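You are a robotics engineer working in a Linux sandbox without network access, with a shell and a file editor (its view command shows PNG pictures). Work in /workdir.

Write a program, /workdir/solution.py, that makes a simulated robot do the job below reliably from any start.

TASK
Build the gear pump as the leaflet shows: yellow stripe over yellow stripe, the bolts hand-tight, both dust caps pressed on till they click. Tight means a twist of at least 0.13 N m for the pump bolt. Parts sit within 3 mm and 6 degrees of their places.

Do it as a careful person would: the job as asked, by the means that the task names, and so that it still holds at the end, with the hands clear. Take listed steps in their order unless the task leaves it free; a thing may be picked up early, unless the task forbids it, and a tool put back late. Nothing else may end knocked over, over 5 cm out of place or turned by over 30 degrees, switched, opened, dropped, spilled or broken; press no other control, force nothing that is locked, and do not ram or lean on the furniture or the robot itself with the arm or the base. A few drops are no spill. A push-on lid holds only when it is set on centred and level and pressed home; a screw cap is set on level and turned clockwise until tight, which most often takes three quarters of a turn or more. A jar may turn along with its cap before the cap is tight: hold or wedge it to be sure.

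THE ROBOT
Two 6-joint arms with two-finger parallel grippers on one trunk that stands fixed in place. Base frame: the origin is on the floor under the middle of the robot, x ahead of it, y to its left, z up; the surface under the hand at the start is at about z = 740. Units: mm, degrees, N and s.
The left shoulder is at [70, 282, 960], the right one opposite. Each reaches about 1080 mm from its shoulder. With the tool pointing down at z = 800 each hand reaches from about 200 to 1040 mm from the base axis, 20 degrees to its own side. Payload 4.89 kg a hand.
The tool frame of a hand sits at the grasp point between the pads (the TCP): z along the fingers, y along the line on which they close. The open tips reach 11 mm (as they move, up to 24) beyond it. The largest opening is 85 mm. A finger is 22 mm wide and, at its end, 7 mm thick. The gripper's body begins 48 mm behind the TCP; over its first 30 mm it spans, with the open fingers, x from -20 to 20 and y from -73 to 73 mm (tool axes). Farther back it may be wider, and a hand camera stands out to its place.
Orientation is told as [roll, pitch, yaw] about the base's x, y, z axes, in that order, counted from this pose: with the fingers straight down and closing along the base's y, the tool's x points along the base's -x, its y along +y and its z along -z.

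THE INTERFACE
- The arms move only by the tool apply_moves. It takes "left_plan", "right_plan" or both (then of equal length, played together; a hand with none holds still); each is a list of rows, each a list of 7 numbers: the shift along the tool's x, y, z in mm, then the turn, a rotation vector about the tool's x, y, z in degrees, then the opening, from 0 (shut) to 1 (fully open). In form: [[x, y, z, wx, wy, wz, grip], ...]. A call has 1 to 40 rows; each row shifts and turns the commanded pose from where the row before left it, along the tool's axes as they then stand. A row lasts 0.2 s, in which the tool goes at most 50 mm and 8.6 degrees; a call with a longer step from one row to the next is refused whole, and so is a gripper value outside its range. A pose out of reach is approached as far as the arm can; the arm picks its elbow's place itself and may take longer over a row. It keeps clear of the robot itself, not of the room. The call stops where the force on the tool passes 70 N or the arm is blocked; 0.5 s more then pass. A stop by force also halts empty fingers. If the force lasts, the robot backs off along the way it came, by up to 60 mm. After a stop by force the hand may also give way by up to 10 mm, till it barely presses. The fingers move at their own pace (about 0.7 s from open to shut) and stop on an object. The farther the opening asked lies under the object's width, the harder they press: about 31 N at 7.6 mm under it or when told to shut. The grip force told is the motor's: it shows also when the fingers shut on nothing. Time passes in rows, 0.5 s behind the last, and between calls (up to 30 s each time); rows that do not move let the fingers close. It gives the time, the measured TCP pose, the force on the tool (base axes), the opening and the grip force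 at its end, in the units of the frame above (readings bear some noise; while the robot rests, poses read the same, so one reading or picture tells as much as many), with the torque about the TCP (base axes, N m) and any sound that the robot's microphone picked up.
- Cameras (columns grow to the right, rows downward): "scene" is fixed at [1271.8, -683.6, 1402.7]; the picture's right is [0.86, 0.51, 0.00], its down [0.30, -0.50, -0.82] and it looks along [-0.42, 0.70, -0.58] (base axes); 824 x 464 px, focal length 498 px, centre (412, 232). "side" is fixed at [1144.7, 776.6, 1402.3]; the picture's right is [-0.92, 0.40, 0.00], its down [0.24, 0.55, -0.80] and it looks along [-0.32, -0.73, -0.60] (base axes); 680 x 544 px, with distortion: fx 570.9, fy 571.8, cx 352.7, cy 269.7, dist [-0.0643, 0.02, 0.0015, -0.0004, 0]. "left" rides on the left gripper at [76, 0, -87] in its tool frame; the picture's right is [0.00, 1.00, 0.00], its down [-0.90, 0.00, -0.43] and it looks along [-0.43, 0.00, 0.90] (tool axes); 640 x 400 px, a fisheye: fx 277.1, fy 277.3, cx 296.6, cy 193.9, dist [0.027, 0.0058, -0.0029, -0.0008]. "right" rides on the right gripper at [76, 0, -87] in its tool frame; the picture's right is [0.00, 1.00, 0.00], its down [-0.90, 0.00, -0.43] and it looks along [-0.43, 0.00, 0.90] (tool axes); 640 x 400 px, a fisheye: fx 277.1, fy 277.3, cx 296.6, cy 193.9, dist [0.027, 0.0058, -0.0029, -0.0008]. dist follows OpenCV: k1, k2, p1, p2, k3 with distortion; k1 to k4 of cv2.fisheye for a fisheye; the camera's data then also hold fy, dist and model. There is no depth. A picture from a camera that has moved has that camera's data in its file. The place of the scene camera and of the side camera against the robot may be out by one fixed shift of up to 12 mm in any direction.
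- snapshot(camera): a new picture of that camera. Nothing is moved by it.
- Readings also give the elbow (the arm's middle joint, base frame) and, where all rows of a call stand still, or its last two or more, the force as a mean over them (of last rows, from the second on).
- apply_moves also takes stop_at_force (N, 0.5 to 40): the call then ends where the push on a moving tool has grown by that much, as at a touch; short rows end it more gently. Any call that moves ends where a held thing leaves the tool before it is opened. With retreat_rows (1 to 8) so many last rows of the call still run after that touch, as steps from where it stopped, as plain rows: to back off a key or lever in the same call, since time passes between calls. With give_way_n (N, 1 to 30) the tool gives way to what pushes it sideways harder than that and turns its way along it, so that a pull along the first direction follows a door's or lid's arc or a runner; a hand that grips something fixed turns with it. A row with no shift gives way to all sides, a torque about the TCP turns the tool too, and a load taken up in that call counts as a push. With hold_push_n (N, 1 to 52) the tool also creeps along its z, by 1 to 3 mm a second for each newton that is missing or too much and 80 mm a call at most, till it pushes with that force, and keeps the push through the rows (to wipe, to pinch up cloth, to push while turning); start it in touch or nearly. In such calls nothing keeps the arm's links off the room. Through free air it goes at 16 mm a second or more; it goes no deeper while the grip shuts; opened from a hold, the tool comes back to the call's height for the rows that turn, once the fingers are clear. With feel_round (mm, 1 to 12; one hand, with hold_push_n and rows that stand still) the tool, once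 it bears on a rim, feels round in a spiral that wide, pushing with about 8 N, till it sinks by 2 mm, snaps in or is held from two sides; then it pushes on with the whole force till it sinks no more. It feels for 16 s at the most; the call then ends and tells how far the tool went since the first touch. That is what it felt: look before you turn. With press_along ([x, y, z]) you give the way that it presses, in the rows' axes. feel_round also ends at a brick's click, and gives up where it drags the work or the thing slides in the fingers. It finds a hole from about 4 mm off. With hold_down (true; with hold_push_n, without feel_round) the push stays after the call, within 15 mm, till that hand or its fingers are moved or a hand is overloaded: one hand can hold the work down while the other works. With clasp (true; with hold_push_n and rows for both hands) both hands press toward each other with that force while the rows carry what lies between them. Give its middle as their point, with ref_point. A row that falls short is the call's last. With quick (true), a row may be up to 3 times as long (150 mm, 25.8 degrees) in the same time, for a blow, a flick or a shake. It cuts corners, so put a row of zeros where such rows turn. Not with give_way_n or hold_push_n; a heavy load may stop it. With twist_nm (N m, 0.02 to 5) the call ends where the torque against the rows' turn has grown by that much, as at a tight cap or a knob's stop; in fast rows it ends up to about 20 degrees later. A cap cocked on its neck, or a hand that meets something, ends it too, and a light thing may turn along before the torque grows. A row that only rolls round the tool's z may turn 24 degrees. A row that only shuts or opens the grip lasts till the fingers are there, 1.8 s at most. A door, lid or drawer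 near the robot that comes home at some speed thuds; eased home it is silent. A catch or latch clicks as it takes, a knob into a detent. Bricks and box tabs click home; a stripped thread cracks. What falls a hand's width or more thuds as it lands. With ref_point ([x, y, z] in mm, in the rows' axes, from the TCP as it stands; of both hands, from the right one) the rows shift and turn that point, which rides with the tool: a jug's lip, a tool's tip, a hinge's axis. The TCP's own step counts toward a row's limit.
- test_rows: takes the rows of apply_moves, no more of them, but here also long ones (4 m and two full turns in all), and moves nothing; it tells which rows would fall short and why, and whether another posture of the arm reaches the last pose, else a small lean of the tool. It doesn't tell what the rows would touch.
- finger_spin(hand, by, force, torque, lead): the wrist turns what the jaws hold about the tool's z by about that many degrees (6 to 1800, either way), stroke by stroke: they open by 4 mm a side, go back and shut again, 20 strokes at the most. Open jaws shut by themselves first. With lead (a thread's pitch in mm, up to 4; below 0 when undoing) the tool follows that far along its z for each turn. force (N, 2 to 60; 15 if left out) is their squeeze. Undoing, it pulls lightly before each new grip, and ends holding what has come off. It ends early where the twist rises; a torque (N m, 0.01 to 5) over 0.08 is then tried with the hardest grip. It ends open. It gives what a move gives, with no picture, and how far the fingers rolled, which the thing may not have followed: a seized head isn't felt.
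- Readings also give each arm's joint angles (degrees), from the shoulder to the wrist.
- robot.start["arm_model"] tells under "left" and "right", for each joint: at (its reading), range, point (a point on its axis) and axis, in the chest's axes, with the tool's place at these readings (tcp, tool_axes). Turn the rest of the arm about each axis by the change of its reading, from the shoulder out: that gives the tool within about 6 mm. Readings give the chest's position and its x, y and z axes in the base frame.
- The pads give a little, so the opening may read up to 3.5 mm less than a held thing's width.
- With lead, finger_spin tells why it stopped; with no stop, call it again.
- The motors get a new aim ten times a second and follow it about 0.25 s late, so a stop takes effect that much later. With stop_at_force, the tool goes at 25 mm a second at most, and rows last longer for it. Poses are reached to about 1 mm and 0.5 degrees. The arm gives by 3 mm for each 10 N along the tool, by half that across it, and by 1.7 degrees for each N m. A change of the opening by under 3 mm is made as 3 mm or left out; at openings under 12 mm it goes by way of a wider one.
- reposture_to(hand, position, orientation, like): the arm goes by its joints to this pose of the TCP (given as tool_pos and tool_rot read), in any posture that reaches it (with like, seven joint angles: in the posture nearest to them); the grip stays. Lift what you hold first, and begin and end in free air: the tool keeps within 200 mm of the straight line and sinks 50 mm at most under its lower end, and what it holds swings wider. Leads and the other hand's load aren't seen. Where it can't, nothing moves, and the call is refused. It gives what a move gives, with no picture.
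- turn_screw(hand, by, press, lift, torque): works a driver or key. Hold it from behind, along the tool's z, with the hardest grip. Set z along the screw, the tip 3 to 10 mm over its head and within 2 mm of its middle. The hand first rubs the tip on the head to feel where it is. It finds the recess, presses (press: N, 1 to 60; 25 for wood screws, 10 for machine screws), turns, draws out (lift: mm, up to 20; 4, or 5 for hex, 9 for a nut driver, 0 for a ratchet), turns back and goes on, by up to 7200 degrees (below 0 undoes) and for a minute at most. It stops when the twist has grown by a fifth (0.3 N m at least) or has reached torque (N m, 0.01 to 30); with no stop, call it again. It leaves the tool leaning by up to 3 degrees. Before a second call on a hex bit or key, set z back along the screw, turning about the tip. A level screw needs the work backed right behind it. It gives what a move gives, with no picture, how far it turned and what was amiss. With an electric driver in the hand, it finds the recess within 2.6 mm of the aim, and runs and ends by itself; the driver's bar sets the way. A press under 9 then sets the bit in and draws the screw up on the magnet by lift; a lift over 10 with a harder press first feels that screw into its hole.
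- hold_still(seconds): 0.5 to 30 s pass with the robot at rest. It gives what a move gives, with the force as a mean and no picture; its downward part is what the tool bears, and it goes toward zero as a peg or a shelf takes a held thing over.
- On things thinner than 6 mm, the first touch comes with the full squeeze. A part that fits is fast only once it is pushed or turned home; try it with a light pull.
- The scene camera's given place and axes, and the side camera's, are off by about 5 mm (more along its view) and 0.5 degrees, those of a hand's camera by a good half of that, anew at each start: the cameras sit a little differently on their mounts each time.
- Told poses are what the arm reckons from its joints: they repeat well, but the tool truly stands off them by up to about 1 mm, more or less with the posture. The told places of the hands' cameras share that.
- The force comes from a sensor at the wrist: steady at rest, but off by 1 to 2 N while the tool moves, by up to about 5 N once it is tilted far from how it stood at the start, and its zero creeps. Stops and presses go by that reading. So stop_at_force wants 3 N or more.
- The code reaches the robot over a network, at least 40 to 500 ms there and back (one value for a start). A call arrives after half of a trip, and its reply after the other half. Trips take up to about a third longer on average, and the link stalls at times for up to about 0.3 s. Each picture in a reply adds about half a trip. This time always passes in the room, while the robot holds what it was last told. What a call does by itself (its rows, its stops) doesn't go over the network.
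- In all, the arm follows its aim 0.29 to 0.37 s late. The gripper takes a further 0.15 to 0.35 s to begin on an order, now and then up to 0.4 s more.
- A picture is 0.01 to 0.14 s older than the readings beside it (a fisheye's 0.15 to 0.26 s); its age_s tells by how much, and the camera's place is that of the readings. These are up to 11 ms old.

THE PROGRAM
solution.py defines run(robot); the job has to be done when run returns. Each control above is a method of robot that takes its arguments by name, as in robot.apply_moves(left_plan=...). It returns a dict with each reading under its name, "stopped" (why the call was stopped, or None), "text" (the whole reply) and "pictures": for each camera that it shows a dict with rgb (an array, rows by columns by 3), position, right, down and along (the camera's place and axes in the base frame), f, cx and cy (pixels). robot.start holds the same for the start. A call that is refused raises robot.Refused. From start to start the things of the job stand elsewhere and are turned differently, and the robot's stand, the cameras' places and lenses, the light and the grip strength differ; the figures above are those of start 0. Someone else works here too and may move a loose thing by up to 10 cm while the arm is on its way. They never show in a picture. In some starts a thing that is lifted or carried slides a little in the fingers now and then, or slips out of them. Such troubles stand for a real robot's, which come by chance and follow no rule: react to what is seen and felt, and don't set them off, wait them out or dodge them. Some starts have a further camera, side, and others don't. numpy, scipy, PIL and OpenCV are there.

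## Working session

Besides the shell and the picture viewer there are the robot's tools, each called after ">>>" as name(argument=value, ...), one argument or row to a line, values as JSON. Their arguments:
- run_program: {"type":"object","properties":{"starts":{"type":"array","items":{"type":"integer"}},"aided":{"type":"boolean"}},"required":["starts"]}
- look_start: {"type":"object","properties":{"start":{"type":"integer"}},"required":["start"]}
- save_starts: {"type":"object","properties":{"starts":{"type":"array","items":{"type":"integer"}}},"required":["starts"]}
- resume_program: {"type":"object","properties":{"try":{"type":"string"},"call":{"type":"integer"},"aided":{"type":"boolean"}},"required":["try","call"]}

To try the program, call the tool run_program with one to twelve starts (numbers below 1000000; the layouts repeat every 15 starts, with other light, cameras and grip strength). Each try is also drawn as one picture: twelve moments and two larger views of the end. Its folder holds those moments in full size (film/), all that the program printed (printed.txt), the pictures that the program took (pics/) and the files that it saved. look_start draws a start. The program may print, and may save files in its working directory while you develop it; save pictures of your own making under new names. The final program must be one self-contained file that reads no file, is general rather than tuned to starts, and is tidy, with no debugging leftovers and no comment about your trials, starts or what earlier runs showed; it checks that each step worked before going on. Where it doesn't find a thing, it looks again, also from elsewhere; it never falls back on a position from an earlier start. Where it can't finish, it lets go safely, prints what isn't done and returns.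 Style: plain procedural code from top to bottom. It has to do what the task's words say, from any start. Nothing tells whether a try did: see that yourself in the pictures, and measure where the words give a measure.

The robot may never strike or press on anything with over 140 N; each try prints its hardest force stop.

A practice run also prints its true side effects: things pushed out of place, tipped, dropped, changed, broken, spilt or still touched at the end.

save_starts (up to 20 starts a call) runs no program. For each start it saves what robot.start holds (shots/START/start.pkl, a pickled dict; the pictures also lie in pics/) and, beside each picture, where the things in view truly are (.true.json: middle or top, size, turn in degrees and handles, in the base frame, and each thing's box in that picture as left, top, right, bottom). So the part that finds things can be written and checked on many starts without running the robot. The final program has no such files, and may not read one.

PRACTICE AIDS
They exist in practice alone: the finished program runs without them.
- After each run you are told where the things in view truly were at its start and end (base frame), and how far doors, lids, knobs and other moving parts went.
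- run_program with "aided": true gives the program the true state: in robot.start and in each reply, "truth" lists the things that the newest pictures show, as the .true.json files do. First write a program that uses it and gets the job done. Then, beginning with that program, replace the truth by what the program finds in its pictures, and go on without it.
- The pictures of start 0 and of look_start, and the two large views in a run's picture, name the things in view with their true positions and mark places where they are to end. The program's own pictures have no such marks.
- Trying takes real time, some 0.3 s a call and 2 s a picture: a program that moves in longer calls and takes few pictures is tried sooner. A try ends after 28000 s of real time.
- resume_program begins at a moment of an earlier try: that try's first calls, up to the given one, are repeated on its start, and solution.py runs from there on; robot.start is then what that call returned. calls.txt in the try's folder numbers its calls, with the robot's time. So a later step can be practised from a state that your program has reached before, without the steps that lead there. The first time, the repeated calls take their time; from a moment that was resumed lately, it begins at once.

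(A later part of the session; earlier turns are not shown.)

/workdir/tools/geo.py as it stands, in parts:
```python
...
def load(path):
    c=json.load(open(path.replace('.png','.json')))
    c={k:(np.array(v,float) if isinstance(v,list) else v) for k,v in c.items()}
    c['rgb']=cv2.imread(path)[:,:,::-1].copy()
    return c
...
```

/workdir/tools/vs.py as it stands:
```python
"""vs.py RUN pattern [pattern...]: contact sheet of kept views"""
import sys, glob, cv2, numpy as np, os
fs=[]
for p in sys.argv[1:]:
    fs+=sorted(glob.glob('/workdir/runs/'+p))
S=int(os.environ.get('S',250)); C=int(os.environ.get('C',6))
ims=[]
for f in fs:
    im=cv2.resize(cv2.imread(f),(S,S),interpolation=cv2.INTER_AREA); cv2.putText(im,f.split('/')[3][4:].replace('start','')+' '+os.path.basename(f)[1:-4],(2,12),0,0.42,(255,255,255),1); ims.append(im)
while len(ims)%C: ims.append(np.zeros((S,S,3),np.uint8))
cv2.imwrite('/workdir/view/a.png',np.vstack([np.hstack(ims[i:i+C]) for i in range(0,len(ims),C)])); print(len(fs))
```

>>> run_program(
  starts=[31,33,39,41,44,36,38,32,40,43,35,30],
  aided=true,
)

```text
start 31: the program ran to its end; ended at 2041 s after 714 calls; force stops 0; side effects: none; picture: runs/030_start31/film.png
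truly, at the start (base frame, mm): bronze bushing middle [714.0, -25.0, 750.0], turned -63.0 degrees; bronze bushing middle [675.0, -264.0, 750.0], turned -144.0 degrees; bronze bushing middle [971.0, -20.0, 750.0], turned 151.0 degrees; bronze bushing middle [669.0, -82.0, 750.0], turned -86.0 degrees; dowel pin middle [750.0, -181.0, 799.0], turned 90.0 degrees; dowel pin middle [750.0, -141.0, 799.0], turned 90.0 degrees; drive gear middle [911.0, -225.0, 790.0], turned -85.0 degrees; idler gear middle [750.0, -231.0, 813.0], turned 90.0 degrees; wear plate middle [838.0, -290.0, 753.0], turned 90.0 degrees; gear housing middle [1087.0, 161.0, 751.0], turned -118.0 degrees; pump cover middle [963.0, 398.0, 761.0], turned 0.0 degrees; blue dust cap middle [702.0, 229.0, 749.0], turned 68.0 degrees; red dust cap middle [678.0, 186.0, 749.0], turned -62.0 degrees; pump bolt middle [794.0, -45.0, 747.0], turned -177.0 degrees; pump bolt middle [995.0, 43.0, 747.0], turned 132.0 degrees; pump bolt middle [647.0, 271.0, 747.0], turned 156.0 degrees
truly, at the end (base frame, mm): bronze bushing middle [860.0, -16.0, 800.0], turned -50.0 degrees; bronze bushing middle [860.0, -16.0, 842.0], turned 126.0 degrees; bronze bushing middle [860.0, 15.0, 800.0], turned 173.0 degrees; bronze bushing middle [860.0, 15.0, 842.0], turned -176.0 degrees; dowel pin middle [860.0, 46.0, 815.0], turned -105.0 degrees; dowel pin middle [860.0, -46.0, 815.0], turned -76.0 degrees; drive gear middle [860.0, -16.0, 804.0], turned -59.0 degrees; idler gear middle [860.0, 15.0, 823.0], turned 73.0 degrees; wear plate middle [860.0, 0.0, 806.0], turned 90.0 degrees; gear housing middle [860.0, -1.0, 821.0], turned -90.0 degrees; pump cover middle [860.0, 0.0, 854.0], turned 90.0 degrees; blue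 dust cap middle [845.0, 0.0, 870.0], turned 82.0 degrees; red dust cap middle [875.0, 0.0, 870.0], turned 59.0 degrees; pump bolt middle [879.0, -42.0, 834.0], turned 33.0 degrees; pump bolt middle [841.0, 42.0, 834.0], turned -167.0 degrees; pump bolt middle [841.0, -42.0, 834.0], turned -112.0 degrees
The pump is built.

start 33: the program ran to its end; ended at 1759 s after 671 calls; force stops 0; side effects: none; picture: runs/030_start33/film.png
truly, at the start (base frame, mm): bronze bushing middle [852.0, -271.0, 750.0], turned 69.0 degrees; bronze bushing middle [1103.0, -200.0, 750.0], turned 123.0 degrees; bronze bushing middle [804.0, -29.0, 750.0], turned -103.0 degrees; bronze bushing middle [676.0, -105.0, 750.0], turned 165.0 degrees; dowel pin middle [750.0, -81.0, 799.0], turned 90.0 degrees; dowel pin middle [750.0, -41.0, 799.0], turned 90.0 degrees; drive gear middle [896.0, -51.0, 790.0], turned 72.0 degrees; idler gear middle [750.0, -131.0, 813.0], turned 90.0 degrees; wear plate middle [838.0, -186.0, 753.0], turned 96.0 degrees; gear housing middle [1035.0, 166.0, 751.0], turned 63.0 degrees; pump cover middle [970.0, 506.0, 761.0], turned -46.0 degrees; blue dust cap middle [836.0, 273.0, 749.0], turned 51.0 degrees; red dust cap middle [720.0, 290.0, 749.0], turned 103.0 degrees; pump bolt middle [750.0, 123.0, 747.0], turned -165.0 degrees; pump bolt middle [769.0, 208.0, 747.0], turned 71.0 degrees; pump bolt middle [724.0, 30.0, 747.0], turned -93.0 degrees
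truly, at the end (base frame, mm): bronze bushing middle [860.0, 116.0, 800.0], turned 52.0 degrees; bronze bushing middle [860.0, 115.0, 842.0], turned -139.0 degrees; bronze bushing middle [860.0, 84.0, 842.0], turned 163.0 degrees; bronze bushing middle [860.0, 85.0, 800.0], turned 130.0 degrees; dowel pin middle [860.0, 146.0, 815.0], turned 82.0 degrees; dowel pin middle [860.0, 54.0, 815.0], turned -95.0 degrees; drive gear middle [860.0, 85.0, 804.0], turned 59.0 degrees; idler gear middle [860.0, 115.0, 823.0], turned 100.0 degrees; wear plate middle [860.0, 100.0, 806.0], turned 90.0 degrees; gear housing middle [860.0, 99.0, 821.0], turned 90.0 degrees; pump cover middle [860.0, 99.0, 854.0], turned 90.0 degrees; blue dust cap middle [845.0, 99.0, 870.0], turned 51.0 degrees; red dust cap middle [875.0, 99.0, 870.0], turned 58.0 degrees; pump bolt middle [879.0, 142.0, 834.0], turned 88.0 degrees; pump bolt middle [841.0, 58.0, 834.0], turned -152.0 degrees; pump bolt middle [841.0, 142.0, 834.0], turned 96.0 degrees
The pump is built.

start 39: the program ran to its end; ended at 1813 s after 645 calls; force stops 0; side effects: none; picture: runs/030_start39/film.png
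truly, at the start (base frame, mm): bronze bushing middle [844.0, -91.0, 750.0], turned -172.0 degrees; bronze bushing middle [983.0, -18.0, 750.0], turned 48.0 degrees; bronze bushing middle [599.0, -189.0, 750.0], turned -130.0 degrees; bronze bushing middle [908.0, -103.0, 750.0], turned 59.0 degrees; dowel pin middle [750.0, -131.0, 799.0], turned 90.0 degrees; dowel pin middle [750.0, -91.0, 799.0], turned 90.0 degrees; drive gear middle [851.0, -337.0, 790.0], turned 85.0 degrees; idler gear middle [750.0, -181.0, 813.0], turned 90.0 degrees; wear plate middle [836.0, -232.0, 753.0], turned 94.0 degrees; gear housing middle [986.0, 205.0, 751.0], turned 129.0 degrees; pump cover middle [868.0, 247.0, 761.0], turned -80.0 degrees; blue dust cap middle [699.0, 167.0, 749.0], turned 44.0 degrees; red dust cap middle [707.0, 255.0, 749.0], turned 23.0 degrees; pump bolt middle [878.0, 350.0, 747.0], turned 96.0 degrees; pump bolt middle [681.0, 354.0, 747.0], turned 122.0 degrees; pump bolt middle [994.0, 418.0, 747.0], turned 51.0 degrees
truly, at the end (base frame, mm): bronze bushing middle [860.0, 65.0, 800.0], turned 127.0 degrees; bronze bushing middle [860.0, 65.0, 842.0], turned 78.0 degrees; bronze bushing middle [860.0, 35.0, 800.0], turned 53.0 degrees; bronze bushing middle [860.0, 35.0, 842.0], turned 68.0 degrees; dowel pin middle [860.0, 96.0, 815.0], turned 88.0 degrees; dowel pin middle [860.0, 4.0, 815.0], turned 114.0 degrees; drive gear middle [860.0, 35.0, 804.0], turned 94.0 degrees; idler gear middle [860.0, 65.0, 823.0], turned 100.0 degrees; wear plate middle [860.0, 50.0, 806.0], turned 90.0 degrees; gear housing middle [860.0, 51.0, 821.0], turned 90.0 degrees; pump cover middle [860.0, 51.0, 854.0], turned 90.0 degrees; blue dust cap middle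 [845.0, 51.0, 870.0], turned -2.0 degrees; red dust cap middle [875.0, 51.0, 870.0], turned -112.0 degrees; pump bolt middle [879.0, 92.0, 834.0], turned 70.0 degrees; pump bolt middle [841.0, 8.0, 834.0], turned -128.0 degrees; pump bolt middle [879.0, 8.0, 834.0], turned 123.0 degrees
The pump is built.

start 41: the program ran to its end; ended at 1193 s after 524 calls; force stops 0; side effects: none; picture: runs/030_start41/film.png
truly, at the start (base frame, mm): bronze bushing middle [905.0, -125.0, 750.0], turned 75.0 degrees; bronze bushing middle [770.0, -17.0, 750.0], turned -22.0 degrees; bronze bushing middle [1035.0, -103.0, 750.0], turned 11.0 degrees; bronze bushing middle [665.0, -67.0, 750.0], turned 13.0 degrees; dowel pin middle [750.0, -181.0, 799.0], turned 90.0 degrees; dowel pin middle [750.0, -141.0, 799.0], turned 90.0 degrees; drive gear middle [845.0, -155.0, 790.0], turned 92.0 degrees; idler gear middle [750.0, -231.0, 813.0], turned 90.0 degrees; wear plate middle [835.0, -294.0, 753.0], turned 90.0 degrees; gear housing middle [969.0, 223.0, 751.0], turned 80.0 degrees; pump cover middle [1032.0, 42.0, 761.0], turned 93.0 degrees; blue dust cap middle [833.0, 158.0, 749.0], turned -52.0 degrees; red dust cap middle [896.0, 271.0, 749.0], turned -100.0 degrees; pump bolt middle [996.0, 442.0, 747.0], turned 115.0 degrees; pump bolt middle [727.0, 190.0, 747.0], turned 136.0 degrees; pump bolt middle [686.0, 219.0, 747.0], turned 175.0 degrees
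truly, at the end (base frame, mm): bronze bushing middle [860.0, -15.0, 842.0], turned 75.0 degrees; bronze bushing middle [860.0, -15.0, 800.0], turned -45.0 degrees; bronze bushing middle [1026.0, -93.0, 750.0], turned 47.0 degrees; bronze bushing middle [860.0, 16.0, 800.0], turned 106.0 degrees; dowel pin middle [860.0, 46.0, 815.0], turned -92.0 degrees; dowel pin middle [860.0, -46.0, 815.0], turned -82.0 degrees; drive gear middle [860.0, -15.0, 804.0], turned 90.0 degrees; idler gear middle [860.0, 16.0, 823.0], turned 71.0 degrees; wear plate middle [860.0, 0.0, 806.0], turned 90.0 degrees; gear housing middle [860.0, 1.0, 821.0], turned 90.0 degrees; pump cover middle [987.0, 71.0, 761.0], turned 96.0 degrees; blue dust cap middle [833.0, 158.0, 749.0], turned -52.0 degrees; red dust cap middle [896.0, 271.0, 749.0], turned -100.0 degrees; pump bolt middle [996.0, 442.0, 747.0], turned 115.0 degrees; pump bolt middle [727.0, 190.0, 747.0], turned 136.0 degrees; pump bolt middle [686.0, 219.0, 747.0], turned 175.0 degrees
Trying again: the arm was stopped on its way
Trying again: the hand is caught
Trying again: the fingers missed the bushing
Stopped: too many attempts
Not done: bushing, cover, bolt, bolt, bolt, bolt, red cap, blue cap

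start 44: the program ran to its end; ended at 1717 s after 656 calls; force stops 0; side effects: none; picture: runs/030_start44/film.png
truly, at the start (base frame, mm): bronze bushing middle [722.0, 186.0, 750.0], turned 81.0 degrees; bronze bushing middle [940.0, -194.0, 750.0], turned 92.0 degrees; bronze bushing middle [1045.0, -240.0, 750.0], turned 49.0 degrees; bronze bushing middle [871.0, -196.0, 750.0], turned 132.0 degrees; dowel pin middle [750.0, -181.0, 799.0], turned 90.0 degrees; dowel pin middle [750.0, -141.0, 799.0], turned 90.0 degrees; drive gear middle [746.0, -33.0, 790.0], turned 177.0 degrees; idler gear middle [750.0, -231.0, 813.0], turned 90.0 degrees; wear plate middle [838.0, -290.0, 753.0], turned 90.0 degrees; gear housing middle [941.0, 151.0, 751.0], turned -51.0 degrees; pump cover middle [995.0, 290.0, 761.0], turned -68.0 degrees; blue dust cap middle [823.0, 239.0, 749.0], turned 74.0 degrees; red dust cap middle [699.0, 129.0, 749.0], turned -31.0 degrees; pump bolt middle [691.0, 355.0, 747.0], turned -48.0 degrees; pump bolt middle [684.0, 54.0, 747.0], turned -135.0 degrees; pump bolt middle [1007.0, 28.0, 747.0], turned 82.0 degrees
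truly, at the end (base frame, mm): bronze bushing middle [860.0, -16.0, 842.0], turned -2.0 degrees; bronze bushing middle [860.0, 15.0, 800.0], turned 104.0 degrees; bronze bushing middle [860.0, 15.0, 842.0], turned 94.0 degrees; bronze bushing middle [860.0, -15.0, 800.0], turned 105.0 degrees; dowel pin middle [860.0, 46.0, 815.0], turned -99.0 degrees; dowel pin middle [860.0, -46.0, 815.0], turned -91.0 degrees; drive gear middle [860.0, -15.0, 804.0], turned 163.0 degrees; idler gear middle [860.0, 15.0, 823.0], turned 69.0 degrees; wear plate middle [860.0, -1.0, 806.0], turned 90.0 degrees; gear housing middle [860.0, -1.0, 821.0], turned -90.0 degrees; pump cover middle [860.0, 0.0, 854.0], turned 90.0 degrees; blue dust cap middle [845.0, -1.0, 870.0], turned -83.0 degrees; red dust cap middle [875.0, 0.0, 870.0], turned -165.0 degrees; pump bolt middle [879.0, -42.0, 834.0], turned 93.0 degrees; pump bolt middle [841.0, -42.0, 834.0], turned -151.0 degrees; pump bolt middle [841.0, 42.0, 834.0], turned -163.0 degrees
The pump is built.

start 36: the program ran to its end; ended at 1969 s after 683 calls; force stops 0; side effects: none; picture: runs/030_start36/film.png
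truly, at the start (base frame, mm): bronze bushing middle [611.0, -270.0, 750.0], turned 121.0 degrees; bronze bushing middle [935.0, -238.0, 750.0], turned -169.0 degrees; bronze bushing middle [686.0, -256.0, 750.0], turned -173.0 degrees; bronze bushing middle [742.0, -68.0, 750.0], turned -171.0 degrees; dowel pin middle [750.0, -181.0, 799.0], turned 90.0 degrees; dowel pin middle [750.0, -141.0, 799.0], turned 90.0 degrees; drive gear middle [698.0, -149.0, 790.0], turned 71.0 degrees; idler gear middle [750.0, -231.0, 813.0], turned 90.0 degrees; wear plate middle [838.0, -290.0, 753.0], turned 90.0 degrees; gear housing middle [1053.0, -93.0, 751.0], turned -27.0 degrees; pump cover middle [865.0, 383.0, 761.0], turned 80.0 degrees; blue dust cap middle [732.0, -24.0, 749.0], turned 123.0 degrees; red dust cap middle [716.0, 240.0, 749.0], turned -109.0 degrees; pump bolt middle [940.0, 97.0, 747.0], turned -156.0 degrees; pump bolt middle [686.0, 50.0, 747.0], turned 169.0 degrees; pump bolt middle [1025.0, 252.0, 747.0], turned 53.0 degrees
truly, at the end (base frame, mm): bronze bushing middle [860.0, -16.0, 800.0], turned 63.0 degrees; bronze bushing middle [860.0, 16.0, 842.0], turned -155.0 degrees; bronze bushing middle [860.0, -15.0, 842.0], turned -91.0 degrees; bronze bushing middle [860.0, 16.0, 800.0], turned 4.0 degrees; dowel pin middle [860.0, 46.0, 815.0], turned 79.0 degrees; dowel pin middle [860.0, -46.0, 815.0], turned -90.0 degrees; drive gear middle [860.0, -16.0, 804.0], turned 21.0 degrees; idler gear middle [860.0, 16.0, 823.0], turned 67.0 degrees; wear plate middle [860.0, 0.0, 806.0], turned 90.0 degrees; gear housing middle [860.0, 0.0, 821.0], turned 90.0 degrees; pump cover middle [860.0, 0.0, 854.0], turned 90.0 degrees; blue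 dust cap middle [845.0, 0.0, 870.0], turned 147.0 degrees; red dust cap middle [875.0, 0.0, 870.0], turned 28.0 degrees; pump bolt middle [841.0, -42.0, 834.0], turned -180.0 degrees; pump bolt middle [879.0, -42.0, 834.0], turned -87.0 degrees; pump bolt middle [841.0, 42.0, 834.0], turned 154.0 degrees
Trying again: no grip on the blue cap
The pump is built.

start 38: the program ran to its end; ended at 1923 s after 738 calls; force stops 0; side effects: none; picture: runs/030_start38/film.png
truly, at the start (base frame, mm): bronze bushing middle [791.0, -153.0, 750.0], turned 46.0 degrees; bronze bushing middle [689.0, -204.0, 750.0], turned -35.0 degrees; bronze bushing middle [1005.0, -158.0, 750.0], turned -70.0 degrees; bronze bushing middle [604.0, -339.0, 750.0], turned -23.0 degrees; dowel pin middle [750.0, -281.0, 799.0], turned 90.0 degrees; dowel pin middle [750.0, -241.0, 799.0], turned 90.0 degrees; drive gear middle [894.0, -250.0, 790.0], turned -96.0 degrees; idler gear middle [750.0, -331.0, 813.0], turned 90.0 degrees; wear plate middle [838.0, -390.0, 753.0], turned 90.0 degrees; gear housing middle [1008.0, -71.0, 751.0], turned 153.0 degrees; pump cover middle [806.0, 303.0, 761.0], turned 132.0 degrees; blue dust cap middle [879.0, 49.0, 749.0], turned 152.0 degrees; red dust cap middle [719.0, 215.0, 749.0], turned -154.0 degrees; pump bolt middle [768.0, -102.0, 747.0], turned -95.0 degrees; pump bolt middle [876.0, 104.0, 747.0], turned 60.0 degrees; pump bolt middle [705.0, 30.0, 747.0], turned 152.0 degrees
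truly, at the end (base frame, mm): bronze bushing middle [860.0, -115.0, 842.0], turned 136.0 degrees; bronze bushing middle [860.0, -84.0, 800.0], turned 81.0 degrees; bronze bushing middle [860.0, -85.0, 842.0], turned -14.0 degrees; bronze bushing middle [860.0, -115.0, 800.0], turned -10.0 degrees; dowel pin middle [860.0, -54.0, 815.0], turned -123.0 degrees; dowel pin middle [860.0, -146.0, 815.0], turned -122.0 degrees; drive gear middle [861.0, -115.0, 804.0], turned -90.0 degrees; idler gear middle [861.0, -85.0, 823.0], turned 68.0 degrees; wear plate middle [860.0, -100.0, 806.0], turned 90.0 degrees; gear housing middle [860.0, -100.0, 821.0], turned 90.0 degrees; pump cover middle [860.0, -100.0, 854.0], turned 90.0 degrees; blue dust cap middle [845.0, -100.0, 870.0], turned -89.0 degrees; red dust cap middle [875.0, -100.0, 870.0], turned -118.0 degrees; pump bolt middle [879.0, -58.0, 834.0], turned 178.0 degrees; pump bolt middle [841.0, -58.0, 834.0], turned 94.0 degrees; pump bolt middle [879.0, -142.0, 834.0], turned -90.0 degrees
Trying again: the arm was stopped on its way
The pump is built.

start 32: the program ran to its end; ended at 1908 s after 668 calls; force stops 0; side effects: none; picture: runs/030_start32/film.png
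truly, at the start (base frame, mm): bronze bushing middle [662.0, -75.0, 750.0], turned 160.0 degrees; bronze bushing middle [952.0, -58.0, 750.0], turned -50.0 degrees; bronze bushing middle [653.0, 231.0, 750.0], turned -148.0 degrees; bronze bushing middle [849.0, 49.0, 750.0], turned -133.0 degrees; dowel pin middle [950.0, 81.0, 799.0], turned -90.0 degrees; dowel pin middle [950.0, 41.0, 799.0], turned -90.0 degrees; drive gear middle [710.0, 338.0, 790.0], turned 172.0 degrees; idler gear middle [950.0, 131.0, 813.0], turned -90.0 degrees; wear plate middle [863.0, 196.0, 753.0], turned -89.0 degrees; gear housing middle [684.0, -245.0, 751.0], turned 122.0 degrees; pump cover middle [1009.0, -454.0, 761.0], turned 117.0 degrees; blue dust cap middle [859.0, -333.0, 749.0], turned -137.0 degrees; red dust cap middle [796.0, -326.0, 749.0], turned 92.0 degrees; pump bolt middle [871.0, -1.0, 747.0], turned 91.0 degrees; pump bolt middle [821.0, -260.0, 747.0], turned -94.0 degrees; pump bolt middle [791.0, -418.0, 747.0], turned 174.0 degrees
truly, at the end (base frame, mm): bronze bushing middle [840.0, -116.0, 800.0], turned -74.0 degrees; bronze bushing middle [840.0, -116.0, 842.0], turned -6.0 degrees; bronze bushing middle [840.0, -85.0, 800.0], turned -88.0 degrees; bronze bushing middle [841.0, -85.0, 842.0], turned -74.0 degrees; dowel pin middle [840.0, -146.0, 815.0], turned -60.0 degrees; dowel pin middle [840.0, -54.0, 815.0], turned -57.0 degrees; drive gear middle [840.0, -86.0, 804.0], turned -162.0 degrees; idler gear middle [840.0, -116.0, 823.0], turned -109.0 degrees; wear plate middle [841.0, -100.0, 806.0], turned -90.0 degrees; gear housing middle [840.0, -100.0, 821.0], turned 90.0 degrees; pump cover middle [841.0, -100.0, 854.0], turned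 -90.0 degrees; blue dust cap middle [856.0, -100.0, 870.0], turned -145.0 degrees; red dust cap middle [826.0, -100.0, 870.0], turned 107.0 degrees; pump bolt middle [859.0, -142.0, 834.0], turned 35.0 degrees; pump bolt middle [821.0, -142.0, 834.0], turned 171.0 degrees; pump bolt middle [821.0, -58.0, 834.0], turned 126.0 degrees
Trying again: the arm was stopped on its way
The pump is built.

start 40: the program ran to its end; ended at 3124 s after 1153 calls; force stops 0; side effects: none; picture: runs/030_start40/film.png
truly, at the start (base frame, mm): bronze bushing middle [587.0, 274.0, 750.0], turned -6.0 degrees; bronze bushing middle [964.0, 185.0, 750.0], turned 91.0 degrees; bronze bushing middle [844.0, 269.0, 750.0], turned 71.0 degrees; bronze bushing middle [646.0, 171.0, 750.0], turned 153.0 degrees; dowel pin middle [950.0, 281.0, 799.0], turned -90.0 degrees; dowel pin middle [950.0, 241.0, 799.0], turned -90.0 degrees; drive gear middle [744.0, 237.0, 790.0], turned -23.0 degrees; idler gear middle [950.0, 331.0, 813.0], turned -90.0 degrees; wear plate middle [862.0, 390.0, 753.0], turned -90.0 degrees; gear housing middle [651.0, -37.0, 751.0], turned 53.0 degrees; pump cover middle [775.0, -218.0, 761.0], turned -36.0 degrees; blue dust cap middle [982.0, 82.0, 749.0], turned -76.0 degrees; red dust cap middle [802.0, -108.0, 749.0], turned 0.0 degrees; pump bolt middle [1015.0, -122.0, 747.0], turned 96.0 degrees; pump bolt middle [1017.0, -361.0, 747.0], turned -73.0 degrees; pump bolt middle [894.0, -244.0, 747.0], turned 40.0 degrees
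truly, at the end (base frame, mm): bronze bushing middle [840.0, 115.0, 800.0], turned 36.0 degrees; bronze bushing middle [840.0, 85.0, 842.0], turned -51.0 degrees; bronze bushing middle [840.0, 115.0, 842.0], turned 77.0 degrees; bronze bushing middle [840.0, 85.0, 800.0], turned -141.0 degrees; dowel pin middle [840.0, 54.0, 815.0], turned -105.0 degrees; dowel pin middle [840.0, 146.0, 815.0], turned -108.0 degrees; drive gear middle [840.0, 115.0, 804.0], turned -1.0 degrees; idler gear middle [840.0, 85.0, 823.0], turned -123.0 degrees; wear plate middle [840.0, 100.0, 806.0], turned -90.0 degrees; gear housing middle [840.0, 99.0, 821.0], turned 90.0 degrees; pump cover middle [840.0, 100.0, 854.0], turned -90.0 degrees; blue dust cap middle [855.0, 100.0, 870.0], turned -25.0 degrees; red dust cap middle [825.0, 100.0, 870.0], turned 113.0 degrees; pump bolt middle [859.0, 142.0, 834.0], turned 30.0 degrees; pump bolt middle [859.0, 58.0, 834.0], turned -120.0 degrees; pump bolt middle [821.0, 142.0, 834.0], turned 126.0 degrees
Trying again: the wear plate does not go in
Trying again: the wear plate does not go in
Trying again: the wear plate does not go in
Trying again: the wear plate does not go in
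Trying again: the wear plate does not go in
Trying again: the wear plate does not go in
The pump is built.

start 43: the program ran to its end; ended at 1896 s after 657 calls; force stops 0; side effects: none; picture: runs/030_start43/film.png
truly, at the start (base frame, mm): bronze bushing middle [774.0, 321.0, 750.0], turned -161.0 degrees; bronze bushing middle [810.0, 244.0, 750.0], turned -59.0 degrees; bronze bushing middle [753.0, 212.0, 750.0], turned 160.0 degrees; bronze bushing middle [706.0, 128.0, 750.0], turned -166.0 degrees; dowel pin middle [950.0, 281.0, 799.0], turned -90.0 degrees; dowel pin middle [950.0, 241.0, 799.0], turned -90.0 degrees; drive gear middle [626.0, 166.0, 790.0], turned 102.0 degrees; idler gear middle [950.0, 331.0, 813.0], turned -90.0 degrees; wear plate middle [864.0, 398.0, 753.0], turned -93.0 degrees; gear housing middle [663.0, 5.0, 751.0], turned 95.0 degrees; pump cover middle [1025.0, -333.0, 761.0], turned -94.0 degrees; blue dust cap middle [735.0, 1.0, 749.0], turned 97.0 degrees; red dust cap middle [759.0, -364.0, 749.0], turned -133.0 degrees; pump bolt middle [822.0, -127.0, 747.0], turned -55.0 degrees; pump bolt middle [829.0, -50.0, 747.0], turned -97.0 degrees; pump bolt middle [864.0, -381.0, 747.0], turned -77.0 degrees
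truly, at the end (base frame, mm): bronze bushing middle [840.0, 85.0, 800.0], turned -127.0 degrees; bronze bushing middle [840.0, 86.0, 842.0], turned -29.0 degrees; bronze bushing middle [840.0, 116.0, 842.0], turned -109.0 degrees; bronze bushing middle [840.0, 115.0, 800.0], turned 172.0 degrees; dowel pin middle [840.0, 54.0, 815.0], turned -99.0 degrees; dowel pin middle [840.0, 146.0, 815.0], turned -112.0 degrees; drive gear middle [840.0, 116.0, 804.0], turned 146.0 degrees; idler gear middle [840.0, 85.0, 823.0], turned -124.0 degrees; wear plate middle [840.0, 100.0, 806.0], turned -90.0 degrees; gear housing middle [840.0, 100.0, 821.0], turned -90.0 degrees; pump cover middle [840.0, 101.0, 854.0], turned -90.0 degrees; blue dust cap middle [855.0, 101.0, 870.0], turned 127.0 degrees; red dust cap middle [825.0, 101.0, 870.0], turned 104.0 degrees; pump bolt middle [859.0, 58.0, 834.0], turned -85.0 degrees; pump bolt middle [859.0, 142.0, 834.0], turned 145.0 degrees; pump bolt middle [821.0, 58.0, 834.0], turned 176.0 degrees
The pump is built.

start 35: the program ran to its end; ended at 1657 s after 620 calls; force stops 0; side effects: none; picture: runs/030_start35/film.png
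truly, at the start (base frame, mm): bronze bushing middle [707.0, 182.0, 750.0], turned -150.0 degrees; bronze bushing middle [719.0, 229.0, 750.0], turned 76.0 degrees; bronze bushing middle [1045.0, 178.0, 750.0], turned 108.0 degrees; bronze bushing middle [888.0, 295.0, 750.0], turned 32.0 degrees; dowel pin middle [950.0, 281.0, 799.0], turned -90.0 degrees; dowel pin middle [950.0, 241.0, 799.0], turned -90.0 degrees; drive gear middle [762.0, 292.0, 790.0], turned -165.0 degrees; idler gear middle [950.0, 331.0, 813.0], turned -90.0 degrees; wear plate middle [862.0, 390.0, 753.0], turned -90.0 degrees; gear housing middle [827.0, -92.0, 751.0], turned 36.0 degrees; pump cover middle [1119.0, -302.0, 761.0], turned -157.0 degrees; blue dust cap middle [664.0, -93.0, 749.0], turned -21.0 degrees; red dust cap middle [848.0, -196.0, 749.0], turned -21.0 degrees; pump bolt middle [841.0, 196.0, 752.0], turned 142.0 degrees; pump bolt middle [924.0, 164.0, 747.0], turned 49.0 degrees; pump bolt middle [706.0, -5.0, 748.0], turned 59.0 degrees
truly, at the end (base frame, mm): bronze bushing middle [840.0, 116.0, 800.0], turned -130.0 degrees; bronze bushing middle [840.0, 84.0, 800.0], turned -116.0 degrees; bronze bushing middle [840.0, 84.0, 842.0], turned 12.0 degrees; bronze bushing middle [840.0, 116.0, 842.0], turned -55.0 degrees; dowel pin middle [840.0, 54.0, 815.0], turned -106.0 degrees; dowel pin middle [840.0, 146.0, 815.0], turned -112.0 degrees; drive gear middle [840.0, 116.0, 804.0], turned -142.0 degrees; idler gear middle [840.0, 85.0, 823.0], turned -125.0 degrees; wear plate middle [840.0, 100.0, 806.0], turned -90.0 degrees; gear housing middle [840.0, 100.0, 821.0], turned -90.0 degrees; pump cover middle [840.0, 100.0, 854.0], turned -90.0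 degrees; blue dust cap middle [855.0, 100.0, 870.0], turned 17.0 degrees; red dust cap middle [825.0, 100.0, 870.0], turned -149.0 degrees; pump bolt middle [821.0, 58.0, 834.0], turned -161.0 degrees; pump bolt middle [859.0, 142.0, 834.0], turned -4.0 degrees; pump bolt middle [821.0, 142.0, 834.0], turned 122.0 degrees
The pump is built.

start 30: the program ran to its end; ended at 2125 s after 895 calls; force stops 0; side effects: none; picture: runs/030_start30/film.png
truly, at the start (base frame, mm): bronze bushing middle [739.0, -76.0, 750.0], turned -115.0 degrees; bronze bushing middle [863.0, -404.0, 750.0], turned 4.0 degrees; bronze bushing middle [977.0, -184.0, 750.0], turned 53.0 degrees; bronze bushing middle [686.0, -258.0, 750.0], turned 57.0 degrees; dowel pin middle [750.0, -181.0, 799.0], turned 90.0 degrees; dowel pin middle [750.0, -141.0, 799.0], turned 90.0 degrees; drive gear middle [740.0, 52.0, 790.0], turned 132.0 degrees; idler gear middle [750.0, -231.0, 813.0], turned 90.0 degrees; wear plate middle [841.0, -287.0, 753.0], turned 89.0 degrees; gear housing middle [950.0, 172.0, 751.0], turned 123.0 degrees; pump cover middle [940.0, 342.0, 761.0], turned 95.0 degrees; blue dust cap middle [628.0, 307.0, 749.0], turned -109.0 degrees; red dust cap middle [758.0, -11.0, 749.0], turned -148.0 degrees; pump bolt middle [680.0, 208.0, 747.0], turned -177.0 degrees; pump bolt middle [852.0, 315.0, 747.0], turned -1.0 degrees; pump bolt middle [971.0, 54.0, 747.0], turned -9.0 degrees
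truly, at the end (base frame, mm): bronze bushing middle [860.0, -15.0, 800.0], turned 69.0 degrees; bronze bushing middle [860.0, 16.0, 800.0], turned 16.0 degrees; bronze bushing middle [860.0, 16.0, 842.0], turned 82.0 degrees; bronze bushing middle [860.0, -15.0, 842.0], turned 141.0 degrees; dowel pin middle [860.0, 46.0, 815.0], turned -95.0 degrees; dowel pin middle [860.0, -46.0, 815.0], turned -79.0 degrees; drive gear middle [860.0, -15.0, 804.0], turned 100.0 degrees; idler gear middle [860.0, 15.0, 823.0], turned 64.0 degrees; wear plate middle [860.0, 0.0, 806.0], turned 90.0 degrees; gear housing middle [860.0, 0.0, 821.0], turned 90.0 degrees; pump cover middle [861.0, 0.0, 854.0], turned 90.0 degrees; blue dust cap middle [845.0, 104.0, 751.0], turned -151.0 degrees; red dust cap middle [876.0, 0.0, 870.0], turned -42.0 degrees; pump bolt middle [879.0, -42.0, 834.0], turned -97.0 degrees; pump bolt middle [879.0, 42.0, 834.0], turned 61.0 degrees; pump bolt middle [841.0, -42.0, 834.0], turned -154.0 degrees
Trying again: the hand is caught
Trying again: the arm was stopped on its way
Trying again: no grip on the blue cap
Trying again: no grip on the blue cap
Trying again: no grip on the blue cap
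Trying again: no grip on the blue cap
Trying again: no grip on the blue cap
Trying again: no grip on the blue cap
Trying again: no grip on the blue cap
Trying again: no grip on the blue cap
Trying again: no grip on the blue cap
Trying again: no grip on the blue cap
Trying again: no grip on the blue cap
Trying again: no grip on the blue cap
Trying again: no grip on the blue cap
Stopped: too many attempts
Not done: blue cap
```

```bash
cd /workdir; cat tools/lg.sh; grep -v "guess" runs/030_start41/log.txt | awk '/ map /{next} {print}' | sed -n 1,30p | cut -c1-190; echo ...; grep -v guess runs/030_start41/log.txt | awk '/STEP 9/{p=1} p' | cut -c1-190 | head -70
```

```text
#!/bin/bash
# lg.sh RUNDIR [grep -v pattern]: compact log
grep -v -E "guess|  map |slip |fit gripped|joint 6 at its end${2:+|$2}" runs/$1/log.txt | sed -E 's/stopped in row [0-9]+ \((left|right) hand\): //; s/the force on the tool changed by as much.*/STOP/; s/; the commanded pose.{0,40}//; s/ +/ /g; s/\[ /[/g; s/ \]/]/g' | cut -c1-${W:-170}
  73    135 calibrated right [ 2.32 -1.91 -4.11] [-0.15  0.05  0.24] [859.66  -0.3  738.73] 89.88268745444005 0.9740190880169671
  99    186 calibrated left [-0.04 -1.5  -3.18] [-0.14 -0.13  0.03] [860.2    0.43 739.24] 90.0492492444857 0.9603004291845494
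  99    186 stripe 0.012489464056932277 -0.11835446423761747
 106    214 STEP -1 bushing cpu 30
 125    252   plan drag cover [1031.78   42.23  761.  ] left [-51.96  30.     0.  ] cost 6.7
 129    276    drag: moved 1.8 0.2 true [1032.   42.  761.]
 152    337   plan slide [1034.62 -103.06  750.  ] right [-0.02 32.   -0.  ] cost 6.5
 162    370    slid [(array([-1.42, 31.48, -0.  ]), np.float64(0.15235681256564249), np.float64(0.860655737704918)), (array([-0.52, 26.49,  0.  ]), np.float64(0.9133303011823557), np.float64
 163    378 STEP 0 bushing cpu 60
 163    378   plan bushing [770.27 -17.08 750.  ] left tilt 10 cost 2.1 None [860.21 -15.07 789.24]
 167    393    close in 55.0 upright [769.56 -16.45 750.  ] moved 0.9 0.0 true [770. -17. 750.]
 170    398    close in 22 upright [769.44 -16.18 750.  ] moved 1.2 0.0 true [770. -17. 750.]
 172    403    gripped 19.1 [0.9 0.  0.2]
 174    404    fit gripped [-0.3   0.42  0.05] share 0.58
 174    404    slip [ 0.09 -0.33 -0.39] [ 0.02 -0.1   0.1 ]
 178    411    in hand [-0.18 -0.03 -0.01 -0.02  0.  ] 0.59 wide [ 0.6  -0.97  0.32  0.05  0.03] 0.65 width 19.1
 178    411    true in hand: world [ 0.2  -0.9  -0.01] tool [-0.61 -0.68  0.11] tilt 0 
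 181    417    felt left 5.9 force [ 0.8 -0.2  0.5] moment [ 0.02  0.15 -0.01] off [-0.41  0.43] stopped in row 8 (left hand): the force on the tool changed by as much as was asked; the comm
 182    417    !! apply_moves stopped: stopped in row 2 (left hand): it sank and bears again, or is held from two sides; the commanded pose is now the measured one heard: None 
 182    423    feel_round [-1.41  0.33 -0.09] {'stopped': 'stopped in row 2 (left hand): it sank and bears again, or is held from two sides; the commanded pose is now the measured one', 't':
 186    432    touch left over -0.1
 187    434 STEP 1 bushing cpu 65
 187    434   plan bushing [665.2  -66.87 750.  ] left tilt 20 cost 2.3 None [860.18  15.93 789.24]
 190    442    close in 55.0 upright [664.67 -66.55 750.  ] moved 0.6 0.0 true [665. -67. 750.]
 193    447    close in 22 upright [664.26 -66.12 750.  ] moved 1.2 0.0 true [665. -67. 750.]
 195    451    gripped 19.1 [0.8 0.1 0.1]
 197    453    fit gripped [0.04 0.25 0.02] share 0.76
 197    453    slip [0.19 0.13 0.35] [ 0.03 -0.3  -0.09]
 201    462    in hand [-0.22 -0.05 -0.04 -0.03  0.21] 0.80 wide [-2.48  0.87 -0.34  3.01  0.17] 0.71 width 19.1
 201    462    true in hand: world [-0.82  0.    0.32] tool [ 0.1   0.82 -0.3 ] tilt 0 
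...
 420    974 STEP 9 bushing cpu 97
 420    974   plan bushing [1034.62 -103.06  750.  ] right tilt 52 cost 3.8 None [859.69  15.2  830.73]
 423    980    close in 55.0 upright [1034.63 -102.88  750.  ] moved 0.2 0.0 true [1035. -103.  750.]
 426    985    close in 22 upright [1034.24 -102.88  750.  ] moved 0.4 0.0 true [1035. -103.  750.]
 428    989    gripped 19.5 [-0.3 -0.8  0.4]
 430    990    fit gripped [ 0.15 -0.63  0.2 ] share 0.57
 430    990    slip [ 0.14 -0.92  0.15] [ 0.26 -0.2  -0.13]
 431    990    !! apply_moves stopped: stopped in row 9 (right hand): the held thing left the tool; the commanded pose is now the measured one heard: None [1020.9, -126.5, 806.1]
 431    994   TROUBLE the hand is caught @ place_part>move_part>pick>draw_back
 450   1030   plan drag bushing [1017.31  -91.24  750.  ] right [-29.24  52.39  -0.  ] cost 62.6
 453   1034    drag: moved 9.9 86.8 true [1018.  -91.  750.]
 453   1034   plan bushing [1005.12  -98.6   750.  ] right tilt 30 cost 5.5 upright [ 620. -350.  740.]
 456   1040    close in 55.0 lying [1006.34  -98.57  750.  ] moved 1.2 0.1 true [1018.  -91.  750.]
 459   1045    close in 22 lying [1008.53  -97.16  750.  ] moved 3.7 0.1 true [1018.  -91.  750.]
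 461   1048    !! apply_moves stopped: stopped in row 1 (right hand): the held thing left the tool; the commanded pose is now the measured one heard: None [996.5, -102.4, 770.9]
 461   1049    gripped 0.0 [-0.4 -1.   2.8]
 481   1094   TROUBLE the fingers missed the bushing @ place_part>move_part>pick
 482   1096   plan drag bushing [1024.69  -93.62  750.  ] right [-44.72  40.    -0.  ] cost 62.1
 485   1101    drag: moved 14.9 84.7 true [1026.  -93.  750.]
 485   1101   plan bushing [1016.68 -108.91  750.  ] right tilt 52 cost 4.4 None [859.69  15.2  830.73]
 488   1110    close in 55.0 lying [1021.86  -97.05  750.  ] moved 12.7 6.6 true [1026.  -93.  750.]
 488   1110   plan drag bushing [1021.86  -97.05  750.  ] right [-41.05 -43.76  -0.  ] cost 11.8
 491   1119    drag: moved 13.6 16.4 true [1026.  -93.  750.]
 491   1119   plan bushing [1015.82 -109.38  750.  ] right tilt 52 cost 4.0 None [859.69  15.2  830.73]
 494   1128    close in 55.0 lying [1021.44  -96.73  750.  ] moved 13.7 10.3 true [1026.  -93.  750.]
 494   1128   plan bushing [1021.44  -96.73  750.  ] right tilt 52 cost 5.4 None [859.69  15.2  830.73]
 497   1131    close in 55.0 lying [1021.58  -96.9   750.  ] moved 0.3 0.5 true [1026.  -93.  750.]
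 500   1136    close in 22 lying [1023.22  -95.33  750.  ] moved 11.4 82.7 true [1026.  -93.  750.]
 501   1139   plan drag bushing [1023.22  -95.33  750.  ] right [-42.85  42.     0.  ] cost 61.9
 504   1146    drag: moved 24.0 82.0 true [1026.  -93.  750.]
 504   1146   plan bushing [1016.76 -108.26  750.  ] right tilt 52 cost 4.4 None [859.69  15.2  830.73]
 507   1155    close in 55.0 lying [1021.9   -96.31  750.  ] moved 13.0 0.6 true [1026.  -93.  750.]
 507   1155   plan bushing [1021.9   -96.31  750.  ] right tilt 52 cost 5.5 None [859.69  15.2  830.73]
 510   1158    close in 55.0 lying [1021.98  -96.19  750.  ] moved 0.3 1.3 true [1026.  -93.  750.]
 513   1164    close in 22 lying [1023.27  -95.51  750.  ] moved 11.8 82.8 true [1026.  -93.  750.]
 514   1166   plan drag bushing [1023.27  -95.51  750.  ] right [-43.03  41.81   0.  ] cost 61.9
 517   1174    drag: moved 25.9 81.4 true [1026.  -93.  750.]
 517   1174   plan bushing [1015.25 -109.57  750.  ] right tilt 52 cost 4.3 None [859.69  15.2  830.73]
 520   1182    close in 55.0 lying [1021.75  -97.4   750.  ] moved 13.6 8.1 true [1026.  -93.  750.]
 520   1182   plan bushing [1021.75  -97.4   750.  ] right tilt 45 cost 8.4 None [859.69  15.2  830.73]
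 523   1186    close in 55.0 lying [1022.89  -95.56  750.  ] moved 13.0 89.3 true [1026.  -93.  750.]
 523   1186   TROUBLE too many attempts @ build>do_step>do_step
 524   1192 END 8 left; pics 128 cpu 110
```

```bash
cd /workdir; awk '$1>=431 && $1<=460' runs/030_start41/log.txt | cut -c1-150 | head -40; python - <<'EOF'
import pickle
s=pickle.load(open('/workdir/runs/030_start41/s0450.pkl','rb')) if 0 else None
import glob
f=sorted(glob.glob('/workdir/runs/030_start41/s04[45]*.pkl'))
print(f)
s=pickle.load(open(f[-1],'rb'))
T=s['truth']; T=T.get('things',[]) if isinstance(T,dict) else T
print([ {k:t[k] for k in t if k in('centre','tilt','yaw')} for t in T if 'bush' in t['name']])
EOF
python tools/vs.py '030_start41/v04[3-9]*'
```

```text
 431    990    !! apply_moves stopped: stopped in row 9 (right hand): the held thing left the tool; the commanded pose is now the measured one heard: 
 431    994   TROUBLE the hand is caught @ place_part>move_part>pick>draw_back
 441   1010       guess bushing lying 740.0 [1012.5  -96.1  750. ] 45 ev 0.46 share 0.52
 441   1010       guess bushing lying 740.0 [1012.5  -96.1  750. ] -135 ev 0.46 share 0.52
 450   1030       guess bushing lying 740.0 [1017.3  -91.2  750. ] 119 ev 0.45 share 0.62
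 450   1030       guess bushing lying 740.0 [1017.3  -91.2  750. ] -60 ev 0.45 share 0.62
 450   1030   plan drag bushing [1017.31  -91.24  750.  ] right [-29.24  52.39  -0.  ] cost 62.6
 453   1034       guess bushing lying 740.0 [1017.1  -92.4  750. ] 119 ev 0.21 share 0.75
 453   1034       guess bushing lying 740.0 [1004.7  -98.9  750. ] 27 ev 0.55 share 0.40
 453   1034       guess bushing lying 740.0 [1005.1  -98.6  750. ] -154 ev 0.54 share 0.42
 453   1034    drag: moved 9.9 86.8 true [1018.  -91.  750.]
 453   1034   plan bushing [1005.12  -98.6   750.  ] right tilt 30 cost 5.5 upright [ 620. -350.  740.]
 456   1040       guess bushing lying 740.0 [1006.3  -98.6  750. ] -154 ev 0.58 share 0.45
 456   1040       guess bushing lying 740.0 [1006.7  -98.2  750. ] 27 ev 0.57 share 0.51
 456   1040       guess bushing lying 740.0 [1006.6  -98.   750. ] -153 ev 0.57 share 0.45
 456   1040    close in 55.0 lying [1006.34  -98.57  750.  ] moved 1.2 0.1 true [1018.  -91.  750.]
 459   1045       guess bushing lying 740.0 [1008.5  -97.2  750. ] -154 ev 0.49 share 0.49
 459   1045       guess bushing lying 740.0 [1005.3  -99.5  750. ] 28 ev 0.57 share 0.47
 459   1045       guess bushing lying 740.0 [1005.3  -99.4  750. ] -151 ev 0.57 share 0.44
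 459   1045    close in 22 lying [1008.53  -97.16  750.  ] moved 3.7 0.1 true [1018.  -91.  750.]
['/workdir/runs/030_start41/s0441.pkl', '/workdir/runs/030_start41/s0444.pkl', '/workdir/runs/030_start41/s0447.pkl', '/workdir/runs/030_start41/s0450.pkl', '/workdir/runs/030_start41/s0453.pkl', '/workdir/runs/030_start41/s0456.pkl', '/workdir/runs/030_start41/s0459.pkl']
[{'centre': [860.0, -15.0, 842.0], 'yaw': 75.0, 'tilt': 0}, {'centre': [860.0, -15.0, 800.0], 'yaw': -45.0, 'tilt': 0}, {'centre': [1018.0, -91.0, 750.0], 'yaw': 32.0, 'tilt': 90}, {'centre': [860.0, 16.0, 800.0], 'yaw': 106.0, 'tilt': 0}]
14
```

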